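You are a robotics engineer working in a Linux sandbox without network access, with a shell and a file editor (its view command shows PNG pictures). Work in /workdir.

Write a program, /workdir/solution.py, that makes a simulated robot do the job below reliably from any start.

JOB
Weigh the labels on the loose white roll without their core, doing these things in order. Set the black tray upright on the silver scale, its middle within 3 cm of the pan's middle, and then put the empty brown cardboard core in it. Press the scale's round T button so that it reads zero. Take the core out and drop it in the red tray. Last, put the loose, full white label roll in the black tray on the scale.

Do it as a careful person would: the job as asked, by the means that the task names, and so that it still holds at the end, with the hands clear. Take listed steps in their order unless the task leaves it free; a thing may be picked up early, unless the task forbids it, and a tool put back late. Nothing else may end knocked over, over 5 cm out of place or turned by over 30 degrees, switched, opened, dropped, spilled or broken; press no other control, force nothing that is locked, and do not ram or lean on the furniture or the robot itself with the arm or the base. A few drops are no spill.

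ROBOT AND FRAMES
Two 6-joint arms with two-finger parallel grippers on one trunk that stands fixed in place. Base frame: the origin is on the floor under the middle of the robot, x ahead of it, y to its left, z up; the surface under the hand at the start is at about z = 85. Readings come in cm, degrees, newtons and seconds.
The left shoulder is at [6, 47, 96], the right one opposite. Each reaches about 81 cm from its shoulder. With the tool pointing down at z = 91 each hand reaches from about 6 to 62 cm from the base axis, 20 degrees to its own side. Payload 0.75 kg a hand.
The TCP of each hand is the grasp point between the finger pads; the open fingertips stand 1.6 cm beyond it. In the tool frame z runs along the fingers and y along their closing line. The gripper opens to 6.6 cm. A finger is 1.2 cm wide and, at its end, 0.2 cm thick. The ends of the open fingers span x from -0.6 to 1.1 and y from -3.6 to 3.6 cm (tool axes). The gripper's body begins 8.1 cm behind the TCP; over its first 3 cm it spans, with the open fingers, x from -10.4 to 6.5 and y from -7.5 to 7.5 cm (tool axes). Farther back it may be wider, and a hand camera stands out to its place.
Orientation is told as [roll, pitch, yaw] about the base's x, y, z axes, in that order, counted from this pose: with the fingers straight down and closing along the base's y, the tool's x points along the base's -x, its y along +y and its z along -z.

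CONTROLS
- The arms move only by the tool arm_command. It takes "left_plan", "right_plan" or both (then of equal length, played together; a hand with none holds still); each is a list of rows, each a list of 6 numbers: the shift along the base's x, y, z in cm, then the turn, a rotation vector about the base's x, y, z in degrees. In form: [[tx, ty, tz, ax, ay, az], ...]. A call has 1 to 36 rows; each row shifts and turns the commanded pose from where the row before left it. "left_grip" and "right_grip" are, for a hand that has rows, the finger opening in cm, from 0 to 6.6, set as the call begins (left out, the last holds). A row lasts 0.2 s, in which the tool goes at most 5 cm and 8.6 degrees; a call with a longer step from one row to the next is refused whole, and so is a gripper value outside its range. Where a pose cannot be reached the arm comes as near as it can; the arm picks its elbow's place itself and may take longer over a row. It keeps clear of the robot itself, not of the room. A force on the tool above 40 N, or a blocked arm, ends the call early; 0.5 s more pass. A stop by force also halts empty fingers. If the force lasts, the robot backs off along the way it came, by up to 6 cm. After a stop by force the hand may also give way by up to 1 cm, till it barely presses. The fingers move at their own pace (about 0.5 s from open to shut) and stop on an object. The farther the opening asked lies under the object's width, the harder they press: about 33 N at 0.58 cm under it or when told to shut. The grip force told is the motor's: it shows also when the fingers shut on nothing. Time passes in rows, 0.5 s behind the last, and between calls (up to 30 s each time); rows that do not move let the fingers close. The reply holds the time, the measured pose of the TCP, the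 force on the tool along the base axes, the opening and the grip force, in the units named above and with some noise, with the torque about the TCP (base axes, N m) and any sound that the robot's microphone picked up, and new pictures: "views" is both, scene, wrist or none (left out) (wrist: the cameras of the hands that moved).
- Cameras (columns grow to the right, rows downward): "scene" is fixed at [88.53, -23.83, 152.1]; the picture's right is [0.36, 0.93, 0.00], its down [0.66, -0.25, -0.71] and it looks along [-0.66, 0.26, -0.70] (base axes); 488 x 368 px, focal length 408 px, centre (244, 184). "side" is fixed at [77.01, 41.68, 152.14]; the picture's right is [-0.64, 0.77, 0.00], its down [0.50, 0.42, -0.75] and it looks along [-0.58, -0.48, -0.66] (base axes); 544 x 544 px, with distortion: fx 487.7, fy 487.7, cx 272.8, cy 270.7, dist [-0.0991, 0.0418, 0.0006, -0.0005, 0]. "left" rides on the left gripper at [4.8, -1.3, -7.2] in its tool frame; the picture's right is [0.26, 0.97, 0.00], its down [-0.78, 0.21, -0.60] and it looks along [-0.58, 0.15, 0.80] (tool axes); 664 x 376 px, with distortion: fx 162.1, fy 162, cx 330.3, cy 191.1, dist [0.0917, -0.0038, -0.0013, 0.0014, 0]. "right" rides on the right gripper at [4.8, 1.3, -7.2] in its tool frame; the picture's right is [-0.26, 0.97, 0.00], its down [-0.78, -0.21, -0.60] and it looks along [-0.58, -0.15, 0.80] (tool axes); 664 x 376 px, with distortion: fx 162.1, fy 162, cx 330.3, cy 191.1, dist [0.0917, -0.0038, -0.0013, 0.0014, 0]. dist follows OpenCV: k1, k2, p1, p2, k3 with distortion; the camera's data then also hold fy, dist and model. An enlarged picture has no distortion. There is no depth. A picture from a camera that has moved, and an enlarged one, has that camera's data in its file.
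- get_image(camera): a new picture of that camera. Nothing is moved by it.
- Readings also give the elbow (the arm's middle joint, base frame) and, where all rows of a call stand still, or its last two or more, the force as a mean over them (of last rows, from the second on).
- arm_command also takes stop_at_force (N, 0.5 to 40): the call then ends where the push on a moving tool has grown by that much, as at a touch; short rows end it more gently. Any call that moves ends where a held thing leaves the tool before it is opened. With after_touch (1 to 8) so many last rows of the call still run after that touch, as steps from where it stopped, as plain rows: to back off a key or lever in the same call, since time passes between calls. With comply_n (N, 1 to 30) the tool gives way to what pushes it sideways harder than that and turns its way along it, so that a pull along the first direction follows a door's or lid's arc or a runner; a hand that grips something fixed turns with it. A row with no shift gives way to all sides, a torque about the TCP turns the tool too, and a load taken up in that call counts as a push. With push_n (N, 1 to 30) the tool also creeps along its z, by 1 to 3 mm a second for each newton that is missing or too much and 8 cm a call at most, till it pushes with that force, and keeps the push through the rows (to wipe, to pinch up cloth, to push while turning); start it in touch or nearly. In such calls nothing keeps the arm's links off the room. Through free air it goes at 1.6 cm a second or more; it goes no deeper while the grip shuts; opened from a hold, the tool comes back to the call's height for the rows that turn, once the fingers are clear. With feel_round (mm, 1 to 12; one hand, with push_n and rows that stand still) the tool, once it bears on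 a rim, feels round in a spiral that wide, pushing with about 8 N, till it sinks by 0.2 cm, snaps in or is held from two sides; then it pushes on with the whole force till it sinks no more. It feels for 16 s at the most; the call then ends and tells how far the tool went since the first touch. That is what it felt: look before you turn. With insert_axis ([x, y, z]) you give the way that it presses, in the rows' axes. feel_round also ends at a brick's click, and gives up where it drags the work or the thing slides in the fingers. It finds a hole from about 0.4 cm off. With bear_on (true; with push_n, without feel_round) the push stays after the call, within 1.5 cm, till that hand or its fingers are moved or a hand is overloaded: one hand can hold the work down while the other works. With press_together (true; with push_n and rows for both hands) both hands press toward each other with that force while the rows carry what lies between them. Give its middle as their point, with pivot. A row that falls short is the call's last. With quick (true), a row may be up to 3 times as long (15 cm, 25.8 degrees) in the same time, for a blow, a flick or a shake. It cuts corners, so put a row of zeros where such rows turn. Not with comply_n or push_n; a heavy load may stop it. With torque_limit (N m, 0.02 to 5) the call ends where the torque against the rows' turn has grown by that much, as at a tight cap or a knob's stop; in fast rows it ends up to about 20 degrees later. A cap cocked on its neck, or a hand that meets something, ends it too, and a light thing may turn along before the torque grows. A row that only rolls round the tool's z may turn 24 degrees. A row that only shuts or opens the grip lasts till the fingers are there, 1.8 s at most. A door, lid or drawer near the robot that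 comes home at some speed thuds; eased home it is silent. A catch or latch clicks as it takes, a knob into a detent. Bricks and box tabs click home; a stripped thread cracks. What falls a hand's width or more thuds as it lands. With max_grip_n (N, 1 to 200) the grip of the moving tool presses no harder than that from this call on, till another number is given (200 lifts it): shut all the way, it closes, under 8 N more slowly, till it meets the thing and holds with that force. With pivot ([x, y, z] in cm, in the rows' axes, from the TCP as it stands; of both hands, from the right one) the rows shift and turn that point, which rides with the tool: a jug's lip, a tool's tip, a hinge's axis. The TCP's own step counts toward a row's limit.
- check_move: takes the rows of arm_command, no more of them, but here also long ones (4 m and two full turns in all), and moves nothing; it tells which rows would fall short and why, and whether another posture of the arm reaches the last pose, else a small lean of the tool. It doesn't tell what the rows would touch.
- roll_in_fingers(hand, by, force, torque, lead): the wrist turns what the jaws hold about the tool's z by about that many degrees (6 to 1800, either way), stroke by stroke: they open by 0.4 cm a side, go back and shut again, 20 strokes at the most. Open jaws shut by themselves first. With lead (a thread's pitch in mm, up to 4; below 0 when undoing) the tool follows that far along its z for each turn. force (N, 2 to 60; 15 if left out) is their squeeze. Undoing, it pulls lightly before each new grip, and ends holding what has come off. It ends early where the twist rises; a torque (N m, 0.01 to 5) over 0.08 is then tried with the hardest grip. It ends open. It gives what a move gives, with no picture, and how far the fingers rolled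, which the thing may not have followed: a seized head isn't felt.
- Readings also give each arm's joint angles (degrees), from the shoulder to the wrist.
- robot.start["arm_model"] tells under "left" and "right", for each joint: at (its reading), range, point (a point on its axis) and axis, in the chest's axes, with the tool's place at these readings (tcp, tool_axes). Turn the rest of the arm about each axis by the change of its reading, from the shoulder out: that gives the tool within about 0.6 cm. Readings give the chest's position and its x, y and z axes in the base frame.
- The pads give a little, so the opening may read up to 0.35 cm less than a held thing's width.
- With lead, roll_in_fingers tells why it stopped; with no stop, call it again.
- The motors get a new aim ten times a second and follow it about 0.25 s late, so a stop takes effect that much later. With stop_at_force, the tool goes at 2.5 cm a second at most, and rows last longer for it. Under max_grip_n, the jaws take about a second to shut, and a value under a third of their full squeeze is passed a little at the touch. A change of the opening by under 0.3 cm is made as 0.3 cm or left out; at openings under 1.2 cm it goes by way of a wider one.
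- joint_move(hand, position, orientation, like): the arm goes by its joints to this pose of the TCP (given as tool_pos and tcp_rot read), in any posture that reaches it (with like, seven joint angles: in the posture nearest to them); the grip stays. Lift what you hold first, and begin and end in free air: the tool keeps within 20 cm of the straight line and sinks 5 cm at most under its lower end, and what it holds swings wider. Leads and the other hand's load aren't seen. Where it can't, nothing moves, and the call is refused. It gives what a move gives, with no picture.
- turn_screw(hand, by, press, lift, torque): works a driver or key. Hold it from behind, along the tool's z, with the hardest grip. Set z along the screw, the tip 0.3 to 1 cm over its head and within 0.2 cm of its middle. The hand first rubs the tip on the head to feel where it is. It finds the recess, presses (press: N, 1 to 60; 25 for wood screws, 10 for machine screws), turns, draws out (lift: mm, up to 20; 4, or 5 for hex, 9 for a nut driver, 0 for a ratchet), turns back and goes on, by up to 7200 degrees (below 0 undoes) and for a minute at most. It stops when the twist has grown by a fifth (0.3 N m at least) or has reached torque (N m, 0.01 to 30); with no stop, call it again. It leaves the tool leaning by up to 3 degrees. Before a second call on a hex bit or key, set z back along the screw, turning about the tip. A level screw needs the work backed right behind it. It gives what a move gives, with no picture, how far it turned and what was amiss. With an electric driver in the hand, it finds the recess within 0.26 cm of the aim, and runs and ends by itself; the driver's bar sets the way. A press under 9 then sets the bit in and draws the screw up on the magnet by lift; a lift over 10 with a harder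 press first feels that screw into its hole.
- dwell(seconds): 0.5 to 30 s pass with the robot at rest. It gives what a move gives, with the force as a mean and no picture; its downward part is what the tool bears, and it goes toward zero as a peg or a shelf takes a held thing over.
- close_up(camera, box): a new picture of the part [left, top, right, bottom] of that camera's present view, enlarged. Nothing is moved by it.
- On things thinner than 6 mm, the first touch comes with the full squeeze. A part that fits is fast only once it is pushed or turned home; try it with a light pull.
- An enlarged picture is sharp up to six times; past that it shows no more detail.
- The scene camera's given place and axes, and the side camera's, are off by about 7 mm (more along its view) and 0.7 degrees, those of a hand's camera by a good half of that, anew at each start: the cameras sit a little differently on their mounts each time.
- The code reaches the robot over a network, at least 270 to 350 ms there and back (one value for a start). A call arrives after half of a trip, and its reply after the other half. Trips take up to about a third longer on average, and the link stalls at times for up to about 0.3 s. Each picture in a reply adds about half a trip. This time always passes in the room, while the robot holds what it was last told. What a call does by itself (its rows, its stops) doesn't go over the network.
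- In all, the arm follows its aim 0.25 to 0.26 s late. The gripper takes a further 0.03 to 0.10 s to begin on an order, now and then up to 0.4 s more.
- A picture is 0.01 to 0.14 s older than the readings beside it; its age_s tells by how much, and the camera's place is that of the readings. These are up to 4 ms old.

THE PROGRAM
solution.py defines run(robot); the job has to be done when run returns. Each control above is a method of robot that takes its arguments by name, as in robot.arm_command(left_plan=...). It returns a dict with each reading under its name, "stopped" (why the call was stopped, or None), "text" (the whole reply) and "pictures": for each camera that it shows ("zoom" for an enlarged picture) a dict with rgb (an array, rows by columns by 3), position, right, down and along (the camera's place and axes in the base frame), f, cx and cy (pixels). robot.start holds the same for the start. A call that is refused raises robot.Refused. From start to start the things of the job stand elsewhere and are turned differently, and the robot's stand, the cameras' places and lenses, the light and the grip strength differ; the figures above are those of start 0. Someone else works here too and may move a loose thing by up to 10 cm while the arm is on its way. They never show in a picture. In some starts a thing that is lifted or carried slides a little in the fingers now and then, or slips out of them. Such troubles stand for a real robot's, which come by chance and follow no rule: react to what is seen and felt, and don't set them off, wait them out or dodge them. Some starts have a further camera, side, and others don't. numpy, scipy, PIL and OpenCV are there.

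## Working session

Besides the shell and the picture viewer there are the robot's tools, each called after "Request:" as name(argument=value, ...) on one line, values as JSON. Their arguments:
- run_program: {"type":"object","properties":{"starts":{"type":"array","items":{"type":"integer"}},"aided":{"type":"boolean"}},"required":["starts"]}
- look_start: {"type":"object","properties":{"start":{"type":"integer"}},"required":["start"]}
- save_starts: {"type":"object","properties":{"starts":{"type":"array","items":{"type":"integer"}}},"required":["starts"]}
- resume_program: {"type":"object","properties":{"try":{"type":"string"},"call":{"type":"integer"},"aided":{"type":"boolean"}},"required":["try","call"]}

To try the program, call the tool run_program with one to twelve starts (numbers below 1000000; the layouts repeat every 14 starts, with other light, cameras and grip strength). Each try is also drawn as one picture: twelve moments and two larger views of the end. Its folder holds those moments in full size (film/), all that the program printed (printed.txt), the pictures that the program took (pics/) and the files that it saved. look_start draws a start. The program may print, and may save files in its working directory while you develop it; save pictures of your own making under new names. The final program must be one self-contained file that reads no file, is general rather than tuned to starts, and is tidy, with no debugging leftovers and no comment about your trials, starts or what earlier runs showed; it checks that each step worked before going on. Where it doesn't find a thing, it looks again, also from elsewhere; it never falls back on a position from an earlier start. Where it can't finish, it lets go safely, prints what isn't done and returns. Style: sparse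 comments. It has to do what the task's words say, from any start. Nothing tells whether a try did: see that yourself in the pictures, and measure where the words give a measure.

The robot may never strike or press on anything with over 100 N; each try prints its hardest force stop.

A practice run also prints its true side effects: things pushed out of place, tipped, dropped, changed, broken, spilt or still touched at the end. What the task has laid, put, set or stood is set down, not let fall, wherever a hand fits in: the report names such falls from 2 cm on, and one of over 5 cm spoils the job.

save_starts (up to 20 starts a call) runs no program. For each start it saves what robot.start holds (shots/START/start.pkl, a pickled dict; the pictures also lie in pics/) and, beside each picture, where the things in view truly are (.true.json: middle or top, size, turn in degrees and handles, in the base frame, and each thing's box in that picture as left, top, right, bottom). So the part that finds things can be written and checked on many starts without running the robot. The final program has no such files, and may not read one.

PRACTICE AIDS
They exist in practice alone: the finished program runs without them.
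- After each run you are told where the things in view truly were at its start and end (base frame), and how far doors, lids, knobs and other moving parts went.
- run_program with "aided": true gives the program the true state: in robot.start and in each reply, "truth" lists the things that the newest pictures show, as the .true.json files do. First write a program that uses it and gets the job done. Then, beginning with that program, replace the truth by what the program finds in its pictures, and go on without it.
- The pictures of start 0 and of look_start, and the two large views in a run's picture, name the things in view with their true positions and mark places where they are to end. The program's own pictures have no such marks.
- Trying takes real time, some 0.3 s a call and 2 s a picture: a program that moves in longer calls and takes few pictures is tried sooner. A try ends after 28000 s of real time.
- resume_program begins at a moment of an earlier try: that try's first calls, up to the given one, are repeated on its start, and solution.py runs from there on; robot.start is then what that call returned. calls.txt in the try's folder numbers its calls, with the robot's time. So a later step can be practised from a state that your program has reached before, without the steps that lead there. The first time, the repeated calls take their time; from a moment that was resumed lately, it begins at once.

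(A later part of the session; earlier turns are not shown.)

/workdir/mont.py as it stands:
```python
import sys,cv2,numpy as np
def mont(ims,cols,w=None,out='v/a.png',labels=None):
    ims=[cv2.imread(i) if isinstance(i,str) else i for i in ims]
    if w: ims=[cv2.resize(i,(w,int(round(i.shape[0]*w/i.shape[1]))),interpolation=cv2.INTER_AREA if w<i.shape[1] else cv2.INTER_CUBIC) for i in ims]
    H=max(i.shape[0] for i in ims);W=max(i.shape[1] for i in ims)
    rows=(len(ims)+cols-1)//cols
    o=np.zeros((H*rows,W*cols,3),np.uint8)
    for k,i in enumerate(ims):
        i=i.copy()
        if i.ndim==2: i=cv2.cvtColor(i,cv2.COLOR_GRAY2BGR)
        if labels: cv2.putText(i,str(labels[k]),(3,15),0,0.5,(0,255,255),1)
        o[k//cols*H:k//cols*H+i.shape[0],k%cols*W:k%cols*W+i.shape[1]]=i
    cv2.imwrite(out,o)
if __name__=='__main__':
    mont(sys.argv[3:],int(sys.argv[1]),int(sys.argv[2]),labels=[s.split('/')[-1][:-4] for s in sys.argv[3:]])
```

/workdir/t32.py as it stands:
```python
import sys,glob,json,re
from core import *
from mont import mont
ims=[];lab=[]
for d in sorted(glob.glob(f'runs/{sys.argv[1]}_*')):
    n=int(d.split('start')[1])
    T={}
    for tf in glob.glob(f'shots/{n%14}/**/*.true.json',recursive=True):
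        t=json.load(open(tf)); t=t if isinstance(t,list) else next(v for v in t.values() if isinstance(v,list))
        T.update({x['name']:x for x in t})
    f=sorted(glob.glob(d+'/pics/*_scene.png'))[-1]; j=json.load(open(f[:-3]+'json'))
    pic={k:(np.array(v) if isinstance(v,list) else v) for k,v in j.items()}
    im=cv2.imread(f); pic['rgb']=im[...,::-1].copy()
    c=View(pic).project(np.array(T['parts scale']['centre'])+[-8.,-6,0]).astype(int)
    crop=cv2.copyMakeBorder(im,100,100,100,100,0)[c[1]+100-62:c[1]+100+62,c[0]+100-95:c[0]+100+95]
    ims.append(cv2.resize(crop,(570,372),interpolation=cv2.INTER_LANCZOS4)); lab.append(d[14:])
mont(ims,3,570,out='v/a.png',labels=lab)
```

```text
truly, at the start (base frame, cm): weighing tray middle [40.7, 30.8, 86.1], turned -137.0 degrees; parts scale pan top [54.8, 5.0, 86.8], turned -90.0 degrees; empty label core middle [47.0, -22.5, 86.3], turned 136.0 degrees; parts scale tare button middle [44.4, -0.5, 86.9], slid to -0.0 (shut 0.0, open 0.2); reject tray middle [34.0, -9.0, 86.1], turned -90.0 degrees; spare label roll middle [39.5, 18.0, 86.3], turned -173.0 degrees; 1000 microfarad 16 volt radial capacitor middle [34.0, -11.6, 86.0], turned 16.0 degrees; 1000 microfarad 16 volt radial capacitor middle [34.0, -9.0, 86.0], turned 8.0 degrees; 1000 microfarad 16 volt radial capacitor middle [34.0, -6.4, 86.0], turned 0.0 degrees; tester cover middle [56.4, -12.8, 92.0], turned to -0.0 degrees (shut 0.0, open 100.0); tester start key middle [55.8, -21.5, 90.2], slid to -0.0 (shut 0.0, open 0.2); tester switch middle [55.5, -26.3, 90.8], slid to 0.0 (shut 0.0, open 1.4); printer switch middle [58.3, 21.7, 91.3], slid to 0.0 (shut 0.0, open 1.4); parts scale middle [53.0, 5.0, 85.9], turned -90.0 degrees; print key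 middle [58.1, 28.5, 90.7], slid to -0.0 (shut 0.0, open 0.2); tester dial middle [61.8, -22.5, 90.9], turned to 0.0 degrees (shut 0.0, open 120.0)
truly, at the end (base frame, cm): weighing tray middle [55.3, 5.1, 87.9], turned -141.0 degrees; parts scale pan top [54.8, 5.0, 86.8], turned -90.0 degrees; empty label core middle [32.1, -5.7, 87.2], turned 172.0 degrees; parts scale tare button middle [44.4, -0.5, 86.9], slid to -0.0 (shut 0.0, open 0.2); reject tray middle [34.0, -9.0, 86.1], turned -90.0 degrees; spare label roll middle [55.5, 4.9, 88.5], turned 147.0 degrees; 1000 microfarad 16 volt radial capacitor middle [34.0, -11.6, 86.0], turned 16.0 degrees; 1000 microfarad 16 volt radial capacitor middle [34.0, -9.0, 86.0], turned 8.0 degrees; 1000 microfarad 16 volt radial capacitor middle [34.0, -6.6, 86.1], turned 0.0 degrees; tester switch middle [55.5, -26.3, 90.8], slid to 0.0 (shut 0.0, open 1.4); tester start key middle [55.8, -21.5, 90.2], slid to -0.0 (shut 0.0, open 0.2); print key middle [58.1, 28.5, 90.7], slid to -0.0 (shut 0.0, open 0.2); printer switch middle [58.3, 21.7, 91.3], slid to 0.0 (shut 0.0, open 1.4); tester cover middle [56.4, -12.8, 92.0], turned to -0.0 degrees (shut 0.0, open 100.0); tester dial middle [61.8, -22.5, 90.9], turned to 0.0 degrees (shut 0.0, open 120.0); label printer middle [61.1, 25.0, 87.7], turned -90.0 degrees
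truly, parts that move: parts scale tare button slides from 0 (shut) to 2 (open) mm: -0 at the start, -0 to 2 on the way, -0 at the end; tester cover turns from 0 (shut) to 100 (open) degrees: -0 at the start, -0 to -0 on the way, -0 at the end; tester start key slides from 0 (shut) to 2 (open) mm: -0 at the start, -0 to -0 on the way, -0 at the end; tester switch slides from 0 (shut) to 14 (open) mm: 0 at the start, 0 to 0 on the way, 0 at the end; printer switch slides from 0 (shut) to 14 (open) mm: 0 at the start, 0 to 0 on the way, 0 at the end; print key slides from 0 (shut) to 2 (open) mm: -0 at the start, -0 to -0 on the way, -0 at the end; tester dial turns from 0 (shut) to 120 (open) degrees: 0 at the start, 0 to 0 on the way, 0 at the end; printer lid turns from 0 (shut) to 100 (open) degrees: -0 at the start, -0 to -0 on the way, -0 at the end
Next: set the black tray on the scale
Next: put the core in the black tray
Trouble: the core is not where it was expected
Next: put the core in the black tray
Trouble: stopped in row 1 (right hand): the force on the tool passed its limit at 40 N (the readings are from after the stop); the commanded pose is now the measured one
Next: zero the scale
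Next: drop the core in the red tray
Next: put the label roll in the black tray
Trouble: stopped in row 14 (left hand): the held thing left the tool; the commanded pose is now the measured one
Next: put the label roll in the black tray
Done: the scale shows the weight of the labels without their core.

start 50008: the program ran to its end; ended at 249 s after 165 calls; force stops 0; side effects: none; picture: runs/028_start50008/film.png
truly, at the start (base frame, cm): weighing tray middle [38.4, 23.0, 86.1], turned -135.0 degrees; parts scale pan top [54.8, 0.0, 86.8], turned -90.0 degrees; empty label core middle [42.1, -27.3, 86.3], turned 161.0 degrees; parts scale tare button middle [44.4, -5.5, 86.9], slid to -0.0 (shut 0.0, open 0.2); reject tray middle [34.0, -14.0, 86.1], turned -90.0 degrees; spare label roll middle [30.7, 1.0, 86.3], turned -9.0 degrees; 1000 microfarad 16 volt radial capacitor middle [34.0, -16.6, 86.0], turned 16.0 degrees; 1000 microfarad 16 volt radial capacitor middle [34.0, -14.0, 86.0], turned 8.0 degrees; 1000 microfarad 16 volt radial capacitor middle [34.0, -11.4, 86.0], turned 0.0 degrees; tester cover middle [56.4, -17.8, 92.0], turned to -0.0 degrees (shut 0.0, open 100.0); tester start key middle [55.8, -26.5, 90.2], slid to -0.0 (shut 0.0, open 0.2); tester switch middle [55.5, -31.3, 90.8], slid to 0.0 (shut 0.0, open 1.4); printer switch middle [58.3, 16.7, 91.3], slid to 0.0 (shut 0.0, open 1.4); tester dial middle [61.8, -27.5, 90.9], turned to 0.0 degrees (shut 0.0, open 120.0); print key middle [58.1, 23.5, 90.7], slid to -0.0 (shut 0.0, open 0.2); parts scale middle [53.0, 0.0, 85.9], turned -90.0 degrees
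truly, at the end (base frame, cm): weighing tray middle [55.0, 0.1, 87.9], turned -112.0 degrees; parts scale pan top [54.8, 0.0, 86.8], turned -90.0 degrees; empty label core middle [31.8, -10.8, 87.2], turned 135.0 degrees; parts scale tare button middle [44.4, -5.5, 86.9], slid to -0.0 (shut 0.0, open 0.2); reject tray middle [34.0, -13.9, 86.1], turned -90.0 degrees; spare label roll middle [55.3, 0.1, 88.5], turned -4.0 degrees; 1000 microfarad 16 volt radial capacitor middle [34.0, -16.5, 86.1], turned 16.0 degrees; 1000 microfarad 16 volt radial capacitor middle [34.0, -13.9, 86.1], turned 8.0 degrees; 1000 microfarad 16 volt radial capacitor middle [33.9, -11.8, 86.1], turned 0.0 degrees; tester switch middle [55.5, -31.3, 90.8], slid to 0.0 (shut 0.0, open 1.4); tester start key middle [55.8, -26.5, 90.2], slid to -0.0 (shut 0.0, open 0.2); tester cover middle [56.4, -17.8, 92.0], turned to -0.0 degrees (shut 0.0, open 100.0); print key middle [58.1, 23.5, 90.7], slid to -0.0 (shut 0.0, open 0.2); tester dial middle [61.8, -27.5, 90.9], turned to 0.0 degrees (shut 0.0, open 120.0); printer switch middle [58.3, 16.7, 91.3], slid to 0.0 (shut 0.0, open 1.4); capacitor tester middle [61.0, -24.0, 90.0], turned -90.0 degrees
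truly, parts that move: parts scale tare button slides from 0 (shut) to 2 (open) mm: -0 at the start, -0 to 2 on the way, -0 at the end; tester cover turns from 0 (shut) to 100 (open) degrees: -0 at the start, -0 to -0 on the way, -0 at the end; tester start key slides from 0 (shut) to 2 (open) mm: -0 at the start, -0 to -0 on the way, -0 at the end; tester switch slides from 0 (shut) to 14 (open) mm: 0 at the start, 0 to 0 on the way, 0 at the end; printer switch slides from 0 (shut) to 14 (open) mm: 0 at the start, 0 to 0 on the way, 0 at the end; tester dial turns from 0 (shut) to 120 (open) degrees: 0 at the start, 0 to 0 on the way, 0 at the end; print key slides from 0 (shut) to 2 (open) mm: -0 at the start, -0 to -0 on the way, -0 at the end; printer lid turns from 0 (shut) to 100 (open) degrees: -0 at the start, -0 to -0 on the way, -0 at the end
Next: set the black tray on the scale
Next: put the core in the black tray
Trouble: the core is not where it was expected
Next: put the core in the black tray
Next: zero the scale
Next: drop the core in the red tray
Next: put the label roll in the black tray
Done: the scale shows the weight of the labels without their core.

start 50009: the program ran to its end; ended at 245 s after 160 calls; force stops 0; side effects: none; picture: runs/028_start50009/film.png
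truly, at the start (base frame, cm): weighing tray middle [31.1, 21.0, 86.1], turned -115.0 degrees; parts scale pan top [49.8, 0.0, 86.8], turned -90.0 degrees; empty label core middle [43.2, -20.7, 86.3], turned -16.0 degrees; parts scale tare button middle [39.4, -5.5, 86.9], slid to -0.0 (shut 0.0, open 0.2); reject tray middle [29.0, -14.0, 86.1], turned -90.0 degrees; spare label roll middle [23.6, 0.7, 86.3], turned 70.0 degrees; tester cover middle [51.4, -17.8, 92.0], turned to -0.0 degrees (shut 0.0, open 100.0); 1000 microfarad 16 volt radial capacitor middle [29.0, -16.6, 86.0], turned 16.0 degrees; 1000 microfarad 16 volt radial capacitor middle [29.0, -14.0, 86.0], turned 8.0 degrees; tester start key middle [50.8, -26.5, 90.2], slid to -0.0 (shut 0.0, open 0.2); 1000 microfarad 16 volt radial capacitor middle [29.0, -11.4, 86.0], turned 0.0 degrees; tester switch middle [50.5, -31.3, 90.8], slid to 0.0 (shut 0.0, open 1.4); tester dial middle [56.8, -27.5, 90.9], turned to 0.0 degrees (shut 0.0, open 120.0); capacitor tester middle [56.0, -24.0, 90.0], turned -90.0 degrees; parts scale middle [48.0, 0.0, 85.9], turned -90.0 degrees; printer switch middle [53.3, 16.7, 91.3], slid to 0.0 (shut 0.0, open 1.4)
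truly, at the end (base frame, cm): weighing tray middle [49.6, 0.6, 87.9], turned -111.0 degrees; parts scale pan top [49.8, 0.0, 86.8], turned -90.0 degrees; empty label core middle [27.2, -10.2, 87.3], turned -17.0 degrees; parts scale tare button middle [39.4, -5.5, 86.9], slid to -0.0 (shut 0.0, open 0.2); reject tray middle [29.0, -13.9, 86.1], turned -90.0 degrees; spare label roll middle [49.6, 0.8, 88.5], turned 73.0 degrees; 1000 microfarad 16 volt radial capacitor middle [29.0, -16.6, 86.1], turned 16.0 degrees; 1000 microfarad 16 volt radial capacitor middle [29.0, -14.0, 86.1], turned 8.0 degrees; 1000 microfarad 16 volt radial capacitor middle [29.1, -11.5, 86.1], turned 1.0 degrees; tester switch middle [50.5, -31.3, 90.8], slid to 0.0 (shut 0.0, open 1.4); tester start key middle [50.8, -26.5, 90.2], slid to -0.0 (shut 0.0, open 0.2); print key middle [53.1, 23.5, 90.7], slid to -0.0 (shut 0.0, open 0.2); tester cover middle [51.4, -17.8, 92.0], turned to -0.0 degrees (shut 0.0, open 100.0); printer switch middle [53.3, 16.7, 91.3], slid to 0.0 (shut 0.0, open 1.4); capacitor tester middle [56.0, -24.0, 90.0], turned -90.0 degrees; label printer middle [56.1, 20.0, 87.7], turned -90.0 degrees
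truly, parts that move: parts scale tare button slides from 0 (shut) to 2 (open) mm: -0 at the start, -0 to 2 on the way, -0 at the end; tester cover turns from 0 (shut) to 100 (open) degrees: -0 at the start, -0 to -0 on the way, -0 at the end; tester start key slides from 0 (shut) to 2 (open) mm: -0 at the start, -0 to -0 on the way, -0 at the end; tester switch slides from 0 (shut) to 14 (open) mm: 0 at the start, 0 to 0 on the way, 0 at the end; tester dial turns from 0 (shut) to 120 (open) degrees: 0 at the start, 0 to 0 on the way, 0 at the end; printer switch slides from 0 (shut) to 14 (open) mm: 0 at the start, 0 to 0 on the way, 0 at the end; print key slides from 0 (shut) to 2 (open) mm: -0 at the start, -0 to -0 on the way, -0 at the end; printer lid turns from 0 (shut) to 100 (open) degrees: -0 at the start, -0 to -0 on the way, -0 at the end
Next: set the black tray on the scale
Next: put the core in the black tray
Next: zero the scale
Next: drop the core in the red tray
Next: put the label roll in the black tray
Trouble: the label roll is not where it was expected
Next: put the label roll in the black tray
Done: the scale shows the weight of the labels without their core.

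start 50011: the program ran to its end; ended at 223 s after 160 calls; force stops 0; side effects: none; picture: runs/028_start50011/film.png
truly, at the start (base frame, cm): weighing tray middle [36.9, 29.4, 86.1], turned 36.0 degrees; parts scale pan top [49.8, 0.0, 86.8], turned -90.0 degrees; empty label core middle [40.7, -23.8, 86.3], turned 131.0 degrees; parts scale tare button middle [39.4, -5.5, 86.9], slid to -0.0 (shut 0.0, open 0.2); reject tray middle [29.0, -14.0, 86.1], turned -90.0 degrees; spare label roll middle [25.8, 4.0, 86.3], turned 100.0 degrees; 1000 microfarad 16 volt radial capacitor middle [29.0, -14.0, 86.0], turned 8.0 degrees; 1000 microfarad 16 volt radial capacitor middle [29.0, -16.6, 86.0], turned 16.0 degrees; 1000 microfarad 16 volt radial capacitor middle [29.0, -11.4, 86.0], turned 0.0 degrees; tester cover middle [51.4, -17.8, 92.0], turned to -0.0 degrees (shut 0.0, open 100.0); tester start key middle [50.8, -26.5, 90.2], slid to -0.0 (shut 0.0, open 0.2); tester switch middle [50.5, -31.3, 90.8], slid to 0.0 (shut 0.0, open 1.4); parts scale middle [48.0, 0.0, 85.9], turned -90.0 degrees; printer switch middle [53.3, 16.7, 91.3], slid to 0.0 (shut 0.0, open 1.4); tester dial middle [56.8, -27.5, 90.9], turned to 0.0 degrees (shut 0.0, open 120.0); capacitor tester middle [56.0, -24.0, 90.0], turned -90.0 degrees
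truly, at the end (base frame, cm): weighing tray middle [49.5, 0.4, 87.9], turned 31.0 degrees; parts scale pan top [49.8, 0.0, 86.8], turned -90.0 degrees; empty label core middle [26.8, -10.4, 87.2], turned 123.0 degrees; parts scale tare button middle [39.4, -5.5, 86.9], slid to -0.0 (shut 0.0, open 0.2); reject tray middle [29.0, -14.0, 86.1], turned -90.0 degrees; spare label roll middle [49.8, 0.3, 88.5], turned 110.0 degrees; 1000 microfarad 16 volt radial capacitor middle [29.0, -16.6, 86.0], turned 16.0 degrees; 1000 microfarad 16 volt radial capacitor middle [29.0, -14.0, 86.0], turned 8.0 degrees; 1000 microfarad 16 volt radial capacitor middle [29.0, -11.6, 86.1], turned 0.0 degrees; tester switch middle [50.5, -31.3, 90.8], slid to 0.0 (shut 0.0, open 1.4); tester start key middle [50.8, -26.5, 90.2], slid to -0.0 (shut 0.0, open 0.2); print key middle [53.1, 23.5, 90.7], slid to -0.0 (shut 0.0, open 0.2); tester cover middle [51.4, -17.8, 92.0], turned to -0.0 degrees (shut 0.0, open 100.0); printer switch middle [53.3, 16.7, 91.3], slid to 0.0 (shut 0.0, open 1.4); tester dial middle [56.8, -27.5, 90.9], turned to 0.0 degrees (shut 0.0, open 120.0); capacitor tester middle [56.0, -24.0, 90.0], turned -90.0 degrees
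truly, parts that move: parts scale tare button slides from 0 (shut) to 2 (open) mm: -0 at the start, -0 to 2 on the way, -0 at the end; tester cover turns from 0 (shut) to 100 (open) degrees: -0 at the start, -0 to -0 on the way, -0 at the end; tester start key slides from 0 (shut) to 2 (open) mm: -0 at the start, -0 to -0 on the way, -0 at the end; tester switch slides from 0 (shut) to 14 (open) mm: 0 at the start, 0 to 0 on the way, 0 at the end; printer switch slides from 0 (shut) to 14 (open) mm: 0 at the start, 0 to 0 on the way, 0 at the end; tester dial turns from 0 (shut) to 120 (open) degrees: 0 at the start, 0 to 0 on the way, 0 at the end; print key slides from 0 (shut) to 2 (open) mm: -0 at the start, -0 to -0 on the way, -0 at the end; printer lid turns from 0 (shut) to 100 (open) degrees: -0 at the start, -0 to -0 on the way, -0 at the end
Next: set the black tray on the scale
Next: put the core in the black tray
Next: zero the scale
Next: drop the core in the red tray
Next: put the label roll in the black tray
Done: the scale shows the weight of the labels without their core.

start 50013: the program ran to its end; ended at 220 s after 143 calls; force stops 0; side effects: none; picture: runs/028_start50013/film.png
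truly, at the start (base frame, cm): weighing tray middle [34.4, 19.8, 86.1], turned -136.0 degrees; parts scale pan top [49.8, 0.0, 86.8], turned -90.0 degrees; empty label core middle [31.4, -25.5, 86.3], turned -26.0 degrees; parts scale tare button middle [39.4, -5.5, 86.9], slid to -0.0 (shut 0.0, open 0.2); reject tray middle [29.0, -14.0, 86.1], turned -90.0 degrees; spare label roll middle [23.3, 2.0, 86.3], turned 105.0 degrees; 1000 microfarad 16 volt radial capacitor middle [29.0, -16.6, 86.0], turned 16.0 degrees; 1000 microfarad 16 volt radial capacitor middle [29.0, -14.0, 86.0], turned 8.0 degrees; 1000 microfarad 16 volt radial capacitor middle [29.0, -11.4, 86.0], turned 0.0 degrees; tester cover middle [51.4, -17.8, 92.0], turned to -0.0 degrees (shut 0.0, open 100.0); tester start key middle [50.8, -26.5, 90.2], slid to -0.0 (shut 0.0, open 0.2); tester switch middle [50.5, -31.3, 90.8], slid to 0.0 (shut 0.0, open 1.4); parts scale middle [48.0, 0.0, 85.9], turned -90.0 degrees; printer switch middle [53.3, 16.7, 91.3], slid to 0.0 (shut 0.0, open 1.4); tester dial middle [56.8, -27.5, 90.9], turned to 0.0 degrees (shut 0.0, open 120.0); capacitor tester middle [56.0, -24.0, 90.0], turned -90.0 degrees
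truly, at the end (base frame, cm): weighing tray middle [49.9, 0.3, 87.9], turned -111.0 degrees; parts scale pan top [49.8, 0.0, 86.8], turned -90.0 degrees; empty label core middle [30.9, -17.6, 87.2], turned 9.0 degrees; parts scale tare button middle [39.4, -5.5, 86.9], slid to -0.0 (shut 0.0, open 0.2); reject tray middle [29.0, -14.0, 86.1], turned -90.0 degrees; spare label roll middle [49.7, 0.4, 88.5], turned 126.0 degrees; 1000 microfarad 16 volt radial capacitor middle [29.0, -16.4, 86.1], turned 17.0 degrees; 1000 microfarad 16 volt radial capacitor middle [29.0, -14.0, 86.0], turned 8.0 degrees; 1000 microfarad 16 volt radial capacitor middle [29.0, -11.4, 86.0], turned 0.0 degrees; tester switch middle [50.5, -31.3, 90.8], slid to 0.0 (shut 0.0, open 1.4); tester start key middle [50.8, -26.5, 90.2], slid to -0.0 (shut 0.0, open 0.2); tester cover middle [51.4, -17.8, 92.0], turned to -0.0 degrees (shut 0.0, open 100.0); print key middle [53.1, 23.5, 90.7], slid to -0.0 (shut 0.0, open 0.2); tester dial middle [56.8, -27.5, 90.9], turned to 0.0 degrees (shut 0.0, open 120.0); printer switch middle [53.3, 16.7, 91.3], slid to 0.0 (shut 0.0, open 1.4); capacitor tester middle [56.0, -24.0, 90.0], turned -90.0 degrees
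truly, parts that move: parts scale tare button slides from 0 (shut) to 2 (open) mm: -0 at the start, -0 to 2 on the way, -0 at the end; tester cover turns from 0 (shut) to 100 (open) degrees: -0 at the start, -0 to -0 on the way, -0 at the end; tester start key slides from 0 (shut) to 2 (open) mm: -0 at the start, -0 to -0 on the way, -0 at the end; tester switch slides from 0 (shut) to 14 (open) mm: 0 at the start, 0 to 0 on the way, 0 at the end; printer switch slides from 0 (shut) to 14 (open) mm: 0 at the start, 0 to 0 on the way, 0 at the end; tester dial turns from 0 (shut) to 120 (open) degrees: 0 at the start, 0 to 0 on the way, 0 at the end; print key slides from 0 (shut) to 2 (open) mm: -0 at the start, -0 to -0 on the way, -0 at the end; printer lid turns from 0 (shut) to 100 (open) degrees: -0 at the start, -0 to -0 on the way, -0 at the end
Next: set the black tray on the scale
Next: put the core in the black tray
Next: zero the scale
Next: drop the core in the red tray
Next: put the label roll in the black tray
Done: the scale shows the weight of the labels without their core.

start 50014: the program ran to its end; ended at 226 s after 146 calls; force stops 0; side effects: none; picture: runs/028_start50014/film.png
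truly, at the start (base frame, cm): weighing tray middle [40.2, 25.4, 86.1], turned -34.0 degrees; parts scale pan top [54.8, -5.0, 86.8], turned -90.0 degrees; empty label core middle [41.6, -30.4, 86.3], turned -34.0 degrees; parts scale tare button middle [44.4, -10.5, 86.9], slid to -0.0 (shut 0.0, open 0.2); reject tray middle [34.0, -19.0, 86.1], turned -90.0 degrees; spare label roll middle [34.3, 5.6, 86.3], turned -70.0 degrees; 1000 microfarad 16 volt radial capacitor middle [34.0, -16.4, 86.0], turned 0.0 degrees; 1000 microfarad 16 volt radial capacitor middle [34.0, -19.0, 86.0], turned 8.0 degrees; 1000 microfarad 16 volt radial capacitor middle [34.0, -21.6, 86.0], turned 16.0 degrees; tester cover middle [56.4, -22.8, 92.0], turned to -0.0 degrees (shut 0.0, open 100.0); parts scale middle [53.0, -5.0, 85.9], turned -90.0 degrees; tester start key middle [55.8, -31.5, 90.2], slid to -0.0 (shut 0.0, open 0.2); printer switch middle [58.3, 11.7, 91.3], slid to 0.0 (shut 0.0, open 1.4); tester switch middle [55.5, -36.3, 90.8], slid to 0.0 (shut 0.0, open 1.4); print key middle [58.1, 18.5, 90.7], slid to -0.0 (shut 0.0, open 0.2); tester dial middle [61.8, -32.5, 90.9], turned to 0.0 degrees (shut 0.0, open 120.0)
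truly, at the end (base frame, cm): weighing tray middle [55.2, -3.0, 87.9], turned -111.0 degrees; parts scale pan top [54.8, -5.0, 86.8], turned -90.0 degrees; empty label core middle [36.4, -22.9, 86.7], turned -35.0 degrees; parts scale tare button middle [44.4, -10.5, 86.9], slid to -0.0 (shut 0.0, open 0.2); reject tray middle [34.2, -19.1, 86.1], turned -89.0 degrees; spare label roll middle [55.4, -3.2, 88.5], turned -80.0 degrees; 1000 microfarad 16 volt radial capacitor middle [34.1, -21.5, 86.1], turned 17.0 degrees; 1000 microfarad 16 volt radial capacitor middle [34.2, -19.1, 86.1], turned 9.0 degrees; 1000 microfarad 16 volt radial capacitor middle [34.1, -16.5, 86.1], turned 1.0 degrees; tester switch middle [55.5, -36.3, 90.8], slid to 0.0 (shut 0.0, open 1.4); tester start key middle [55.8, -31.5, 90.2], slid to -0.0 (shut 0.0, open 0.2); tester cover middle [56.4, -22.8, 92.0], turned to -0.0 degrees (shut 0.0, open 100.0); print key middle [58.1, 18.5, 90.7], slid to -0.0 (shut 0.0, open 0.2); tester dial middle [61.8, -32.5, 90.9], turned to 0.0 degrees (shut 0.0, open 120.0); capacitor tester middle [61.0, -29.0, 90.0], turned -90.0 degrees; printer switch middle [58.3, 11.7, 91.3], slid to 0.0 (shut 0.0, open 1.4)
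truly, parts that move: parts scale tare button slides from 0 (shut) to 2 (open) mm: -0 at the start, -0 to 2 on the way, -0 at the end; tester cover turns from 0 (shut) to 100 (open) degrees: -0 at the start, -0 to -0 on the way, -0 at the end; tester start key slides from 0 (shut) to 2 (open) mm: -0 at the start, -0 to -0 on the way, -0 at the end; printer switch slides from 0 (shut) to 14 (open) mm: 0 at the start, 0 to 0 on the way, 0 at the end; tester switch slides from 0 (shut) to 14 (open) mm: 0 at the start, 0 to 0 on the way, 0 at the end; print key slides from 0 (shut) to 2 (open) mm: -0 at the start, -0 to -0 on the way, -0 at the end; tester dial turns from 0 (shut) to 120 (open) degrees: 0 at the start, 0 to 0 on the way, 0 at the end; printer lid turns from 0 (shut) to 100 (open) degrees: -0 at the start, -0 to -0 on the way, -0 at the end
Next: set the black tray on the scale
Next: put the core in the black tray
Next: zero the scale
Next: drop the core in the red tray
Next: put the label roll in the black tray
Done: the scale shows the weight of the labels without their core.

start 50017: the program ran to its end; ended at 264 s after 181 calls; force stops 0; side effects: none; picture: runs/028_start50017/film.png
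truly, at the start (base frame, cm): weighing tray middle [38.0, 18.0, 86.1], turned -90.0 degrees; parts scale pan top [49.8, 0.0, 86.8], turned -90.0 degrees; empty label core middle [33.8, -23.8, 86.3], turned -58.0 degrees; parts scale tare button middle [39.4, -5.5, 86.9], slid to -0.0 (shut 0.0, open 0.2); reject tray middle [29.0, -14.0, 86.1], turned -90.0 degrees; spare label roll middle [29.9, 21.5, 86.3], turned -100.0 degrees; 1000 microfarad 16 volt radial capacitor middle [29.0, -14.0, 86.0], turned 8.0 degrees; 1000 microfarad 16 volt radial capacitor middle [29.0, -16.6, 86.0], turned 16.0 degrees; 1000 microfarad 16 volt radial capacitor middle [29.0, -11.4, 86.0], turned 0.0 degrees; tester cover middle [51.4, -17.8, 92.0], turned to -0.0 degrees (shut 0.0, open 100.0); printer switch middle [53.3, 16.7, 91.3], slid to 0.0 (shut 0.0, open 1.4); print key middle [53.1, 23.5, 90.7], slid to -0.0 (shut 0.0, open 0.2); tester start key middle [50.8, -26.5, 90.2], slid to -0.0 (shut 0.0, open 0.2); parts scale middle [48.0, 0.0, 85.9], turned -90.0 degrees; tester switch middle [50.5, -31.3, 90.8], slid to 0.0 (shut 0.0, open 1.4); label printer middle [56.1, 20.0, 87.7], turned -90.0 degrees
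truly, at the end (base frame, cm): weighing tray middle [50.2, 0.7, 87.9], turned -140.0 degrees; parts scale pan top [49.8, 0.0, 86.8], turned -90.0 degrees; empty label core middle [26.9, -17.6, 87.2], turned -84.0 degrees; parts scale tare button middle [39.4, -5.5, 86.9], slid to -0.0 (shut 0.0, open 0.2); reject tray middle [29.0, -14.0, 86.1], turned -90.0 degrees; spare label roll middle [50.6, 1.2, 88.5], turned -122.0 degrees; 1000 microfarad 16 volt radial capacitor middle [29.1, -16.6, 86.0], turned 16.0 degrees; 1000 microfarad 16 volt radial capacitor middle [29.0, -14.0, 86.0], turned 8.0 degrees; 1000 microfarad 16 volt radial capacitor middle [29.0, -11.4, 86.0], turned 0.0 degrees; tester switch middle [50.5, -31.3, 90.8], slid to 0.0 (shut 0.0, open 1.4); tester start key middle [50.8, -26.5, 90.2], slid to -0.0 (shut 0.0, open 0.2); print key middle [53.1, 23.5, 90.7], slid to -0.0 (shut 0.0, open 0.2); tester cover middle [51.4, -17.8, 92.0], turned to -0.0 degrees (shut 0.0, open 100.0); printer switch middle [53.3, 16.7, 91.3], slid to 0.0 (shut 0.0, open 1.4); tester dial middle [56.8, -27.5, 90.9], turned to 0.0 degrees (shut 0.0, open 120.0); capacitor tester middle [56.0, -24.0, 90.0], turned -90.0 degrees
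truly, parts that move: parts scale tare button slides from 0 (shut) to 2 (open) mm: -0 at the start, -0 to 2 on the way, -0 at the end; tester cover turns from 0 (shut) to 100 (open) degrees: -0 at the start, -0 to -0 on the way, -0 at the end; printer switch slides from 0 (shut) to 14 (open) mm: 0 at the start, 0 to 0 on the way, 0 at the end; print key slides from 0 (shut) to 2 (open) mm: -0 at the start, -0 to -0 on the way, -0 at the end; tester start key slides from 0 (shut) to 2 (open) mm: -0 at the start, -0 to -0 on the way, -0 at the end; tester switch slides from 0 (shut) to 14 (open) mm: 0 at the start, 0 to 0 on the way, 0 at the end; printer lid turns from 0 (shut) to 100 (open) degrees: -0 at the start, -0 to -0 on the way, -0 at the end; tester dial turns from 0 (shut) to 120 (open) degrees: 0 at the start, 0 to 0 on the way, 0 at the end
Next: set the black tray on the scale
Trouble: the black tray is not where it was expected
Next: set the black tray on the scale
Next: put the core in the black tray
Next: zero the scale
Next: drop the core in the red tray
Next: put the label roll in the black tray
Trouble: the label roll is not where it was expected
Next: put the label roll in the black tray
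Done: the scale shows the weight of the labels without their core.

start 50018: the program ran to its end; ended at 227 s after 156 calls; force stops 0; side effects: none; picture: runs/028_start50018/film.png
truly, at the start (base frame, cm): weighing tray middle [33.6, 24.7, 86.1], turned 45.0 degrees; parts scale pan top [49.8, 5.0, 86.8], turned -90.0 degrees; empty label core middle [37.7, -12.0, 86.3], turned 8.0 degrees; parts scale tare button middle [39.4, -0.5, 86.9], slid to -0.0 (shut 0.0, open 0.2); reject tray middle [29.0, -9.0, 86.1], turned -90.0 degrees; spare label roll middle [31.5, 5.8, 86.3], turned 122.0 degrees; 1000 microfarad 16 volt radial capacitor middle [29.0, -9.0, 86.0], turned 8.0 degrees; 1000 microfarad 16 volt radial capacitor middle [29.0, -6.4, 86.0], turned 0.0 degrees; 1000 microfarad 16 volt radial capacitor middle [29.0, -11.6, 86.0], turned 16.0 degrees; tester cover middle [51.4, -12.8, 92.0], turned to -0.0 degrees (shut 0.0, open 100.0); printer switch middle [53.3, 21.7, 91.3], slid to 0.0 (shut 0.0, open 1.4); tester start key middle [50.8, -21.5, 90.2], slid to -0.0 (shut 0.0, open 0.2); parts scale middle [48.0, 5.0, 85.9], turned -90.0 degrees; print key middle [53.1, 28.5, 90.7], slid to -0.0 (shut 0.0, open 0.2); tester switch middle [50.5, -26.3, 90.8], slid to 0.0 (shut 0.0, open 1.4); tester dial middle [56.8, -22.5, 90.9], turned to 0.0 degrees (shut 0.0, open 120.0)
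truly, at the end (base frame, cm): weighing tray middle [49.7, 4.9, 87.9], turned 40.0 degrees; parts scale pan top [49.8, 5.0, 86.8], turned -90.0 degrees; empty label core middle [31.3, -12.8, 86.7], turned 15.0 degrees; parts scale tare button middle [39.4, -0.5, 86.9], slid to -0.0 (shut 0.0, open 0.2); reject tray middle [29.0, -9.0, 86.1], turned -90.0 degrees; spare label roll middle [49.3, 5.0, 88.5], turned 127.0 degrees; 1000 microfarad 16 volt radial capacitor middle [28.9, -11.6, 86.0], turned 17.0 degrees; 1000 microfarad 16 volt radial capacitor middle [29.0, -9.0, 86.0], turned 8.0 degrees; tester switch middle [50.5, -26.3, 90.8], slid to 0.0 (shut 0.0, open 1.4); print key middle [53.1, 28.5, 90.7], slid to -0.0 (shut 0.0, open 0.2); tester start key middle [50.8, -21.5, 90.2], slid to -0.0 (shut 0.0, open 0.2); 1000 microfarad 16 volt radial capacitor middle [29.0, -6.4, 86.0], turned 0.0 degrees; printer switch middle [53.3, 21.7, 91.3], slid to 0.0 (shut 0.0, open 1.4); tester cover middle [51.4, -12.8, 92.0], turned to -0.0 degrees (shut 0.0, open 100.0); tester dial middle [56.8, -22.5, 90.9], turned to 0.0 degrees (shut 0.0, open 120.0); label printer middle [56.1, 25.0, 87.7], turned -90.0 degrees
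truly, parts that move: parts scale tare button slides from 0 (shut) to 2 (open) mm: -0 at the start, -0 to 2 on the way, -0 at the end; tester cover turns from 0 (shut) to 100 (open) degrees: -0 at the start, -0 to -0 on the way, -0 at the end; printer switch slides from 0 (shut) to 14 (open) mm: 0 at the start, 0 to 0 on the way, 0 at the end; tester start key slides from 0 (shut) to 2 (open) mm: -0 at the start, -0 to -0 on the way, -0 at the end; print key slides from 0 (shut) to 2 (open) mm: -0 at the start, -0 to -0 on the way, -0 at the end; tester switch slides from 0 (shut) to 14 (open) mm: 0 at the start, 0 to 0 on the way, 0 at the end; tester dial turns from 0 (shut) to 120 (open) degrees: 0 at the start, 0 to 0 on the way, 0 at the end; printer lid turns from 0 (shut) to 100 (open) degrees: -0 at the start, -0 to -0 on the way, -0 at the end
Next: set the black tray on the scale
Next: put the core in the black tray
Next: zero the scale
Next: drop the core in the red tray
Next: put the label roll in the black tray
Done: the scale shows the weight of the labels without their core.

start 50019: the program ran to its end; ended at 241 s after 156 calls; force stops 0; side effects: none; picture: runs/028_start50019/film.png
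truly, at the start (base frame, cm): weighing tray middle [36.9, 28.1, 86.1], turned 74.0 degrees; parts scale pan top [49.8, 0.0, 86.8], turned -90.0 degrees; empty label core middle [29.7, -22.7, 86.3], turned 80.0 degrees; parts scale tare button middle [39.4, -5.5, 86.9], slid to -0.0 (shut 0.0, open 0.2); reject tray middle [29.0, -14.0, 86.1], turned -90.0 degrees; spare label roll middle [26.5, 9.3, 86.3], turned 119.0 degrees; tester cover middle [51.4, -17.8, 92.0], turned to -0.0 degrees (shut 0.0, open 100.0); 1000 microfarad 16 volt radial capacitor middle [29.0, -16.6, 86.0], turned 16.0 degrees; tester start key middle [50.8, -26.5, 90.2], slid to -0.0 (shut 0.0, open 0.2); 1000 microfarad 16 volt radial capacitor middle [29.0, -14.0, 86.0], turned 8.0 degrees; 1000 microfarad 16 volt radial capacitor middle [29.0, -11.4, 86.0], turned 0.0 degrees; tester switch middle [50.5, -31.3, 90.8], slid to 0.0 (shut 0.0, open 1.4); tester dial middle [56.8, -27.5, 90.9], turned to 0.0 degrees (shut 0.0, open 120.0); capacitor tester middle [56.0, -24.0, 90.0], turned -90.0 degrees; parts scale middle [48.0, 0.0, 85.9], turned -90.0 degrees; printer switch middle [53.3, 16.7, 91.3], slid to 0.0 (shut 0.0, open 1.4)
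truly, at the end (base frame, cm): weighing tray middle [49.7, 0.4, 87.9], turned 60.0 degrees; parts scale pan top [49.8, 0.0, 86.8], turned -90.0 degrees; empty label core middle [26.9, -17.6, 87.2], turned 82.0 degrees; parts scale tare button middle [39.4, -5.5, 86.9], slid to -0.0 (shut 0.0, open 0.2); reject tray middle [29.0, -14.0, 86.1], turned -90.0 degrees; spare label roll middle [49.2, 0.4, 88.5], turned 125.0 degrees; 1000 microfarad 16 volt radial capacitor middle [29.0, -16.6, 86.0], turned 16.0 degrees; 1000 microfarad 16 volt radial capacitor middle [29.0, -14.0, 86.0], turned 8.0 degrees; 1000 microfarad 16 volt radial capacitor middle [29.0, -11.4, 86.0], turned 0.0 degrees; tester switch middle [50.5, -31.3, 90.8], slid to 0.0 (shut 0.0, open 1.4); tester start key middle [50.8, -26.5, 90.2], slid to -0.0 (shut 0.0, open 0.2); print key middle [53.1, 23.5, 90.7], slid to -0.0 (shut 0.0, open 0.2); tester cover middle [51.4, -17.8, 92.0], turned to -0.0 degrees (shut 0.0, open 100.0); tester dial middle [56.8, -27.5, 90.9], turned to 0.0 degrees (shut 0.0, open 120.0); printer switch middle [53.3, 16.7, 91.3], slid to 0.0 (shut 0.0, open 1.4); capacitor tester middle [56.0, -24.0, 90.0], turned -90.0 degrees
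truly, parts that move: parts scale tare button slides from 0 (shut) to 2 (open) mm: -0 at the start, -0 to 2 on the way, -0 at the end; tester cover turns from 0 (shut) to 100 (open) degrees: -0 at the start, -0 to -0 on the way, -0 at the end; tester start key slides from 0 (shut) to 2 (open) mm: -0 at the start, -0 to -0 on the way, -0 at the end; tester switch slides from 0 (shut) to 14 (open) mm: 0 at the start, 0 to 0 on the way, 0 at the end; tester dial turns from 0 (shut) to 120 (open) degrees: 0 at the start, 0 to 0 on the way, 0 at the end; printer switch slides from 0 (shut) to 14 (open) mm: 0 at the start, 0 to 0 on the way, 0 at the end; print key slides from 0 (shut) to 2 (open) mm: -0 at the start, -0 to -0 on the way, -0 at the end; printer lid turns from 0 (shut) to 100 (open) degrees: -0 at the start, -0 to -0 on the way, -0 at the end
Next: set the black tray on the scale
Trouble: the black tray is not where it was expected
Next: set the black tray on the scale
Next: put the core in the black tray
Next: zero the scale
Next: drop the core in the red tray
Next: put the label roll in the black tray
Done: the scale shows the weight of the labels without their core.
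```

```bash
cd /workdir; python3 t32.py 028; cp solution.py /tmp/check.py; cmp solution.py final_v4.py && echo final; ls runs/028_start405/pics/*_scene.png runs/028_start50014/pics/*_scene.png | sed 's/.*start//; s/pics.//; s/_scene.png//' | tr '\n' ' '
```

```text
final
405/000 405/006 405/010 405/014 405/027 405/037 405/065 405/077 405/083 405/095 405/116 405/128 405/137 405/147 405/157 405/166 405/178 405/191 405/218 405/236 405/246 50014/000 50014/006 50014/010 50014/014 50014/027 50014/040 50014/050 50014/062 50014/071 50014/082 50014/094 50014/103 50014/113 50014/122 50014/131 50014/144 50014/154 50014/164 
```

View /workdir/v/a.png

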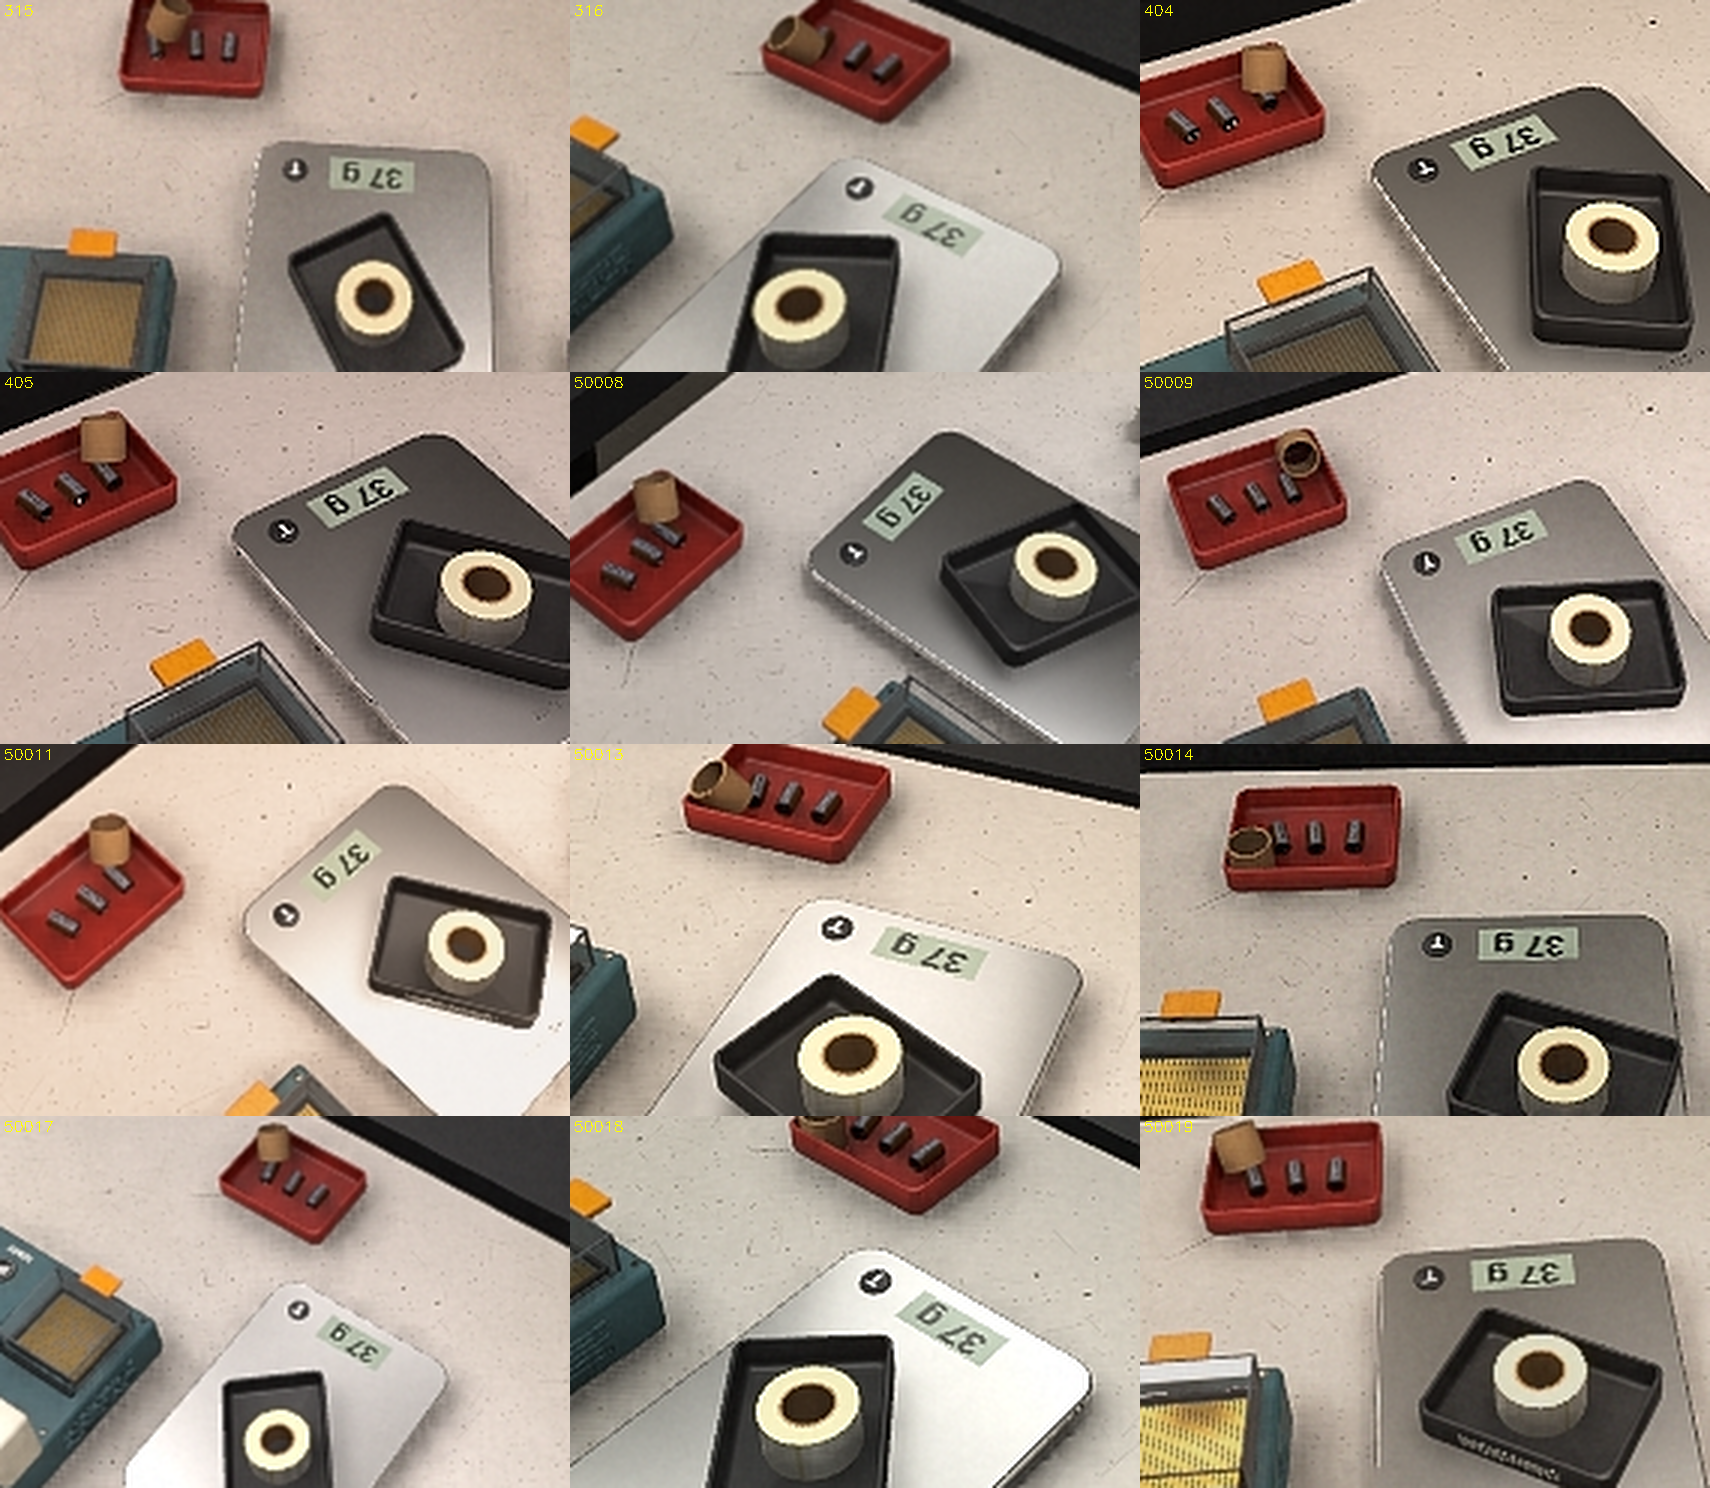

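```bash
cd /workdir; cat > t35.py <<'E'
import cv2,numpy as np,glob
from mont import mont
ims=[];lab=[]
def add(s,ks):
    fs=sorted(glob.glob(f'runs/028_start{s}/pics/*_scene.png'))
    for k in ks:
        ims.append(cv2.imread(fs[k])[90:]); lab.append(f'{s} {fs[k][-13:-10]}')
add(405,(6,7,9,10,16,17)); add(50014,(5,6)); add(50008,(6,7)); add(50009,(0,-4)); add(50017,(0,4,-4)); add(50019,(4,))
mont(ims,4,400,out='v/a.png',labels=lab)
E
python3 t35.py
```

```text
(no output)
```

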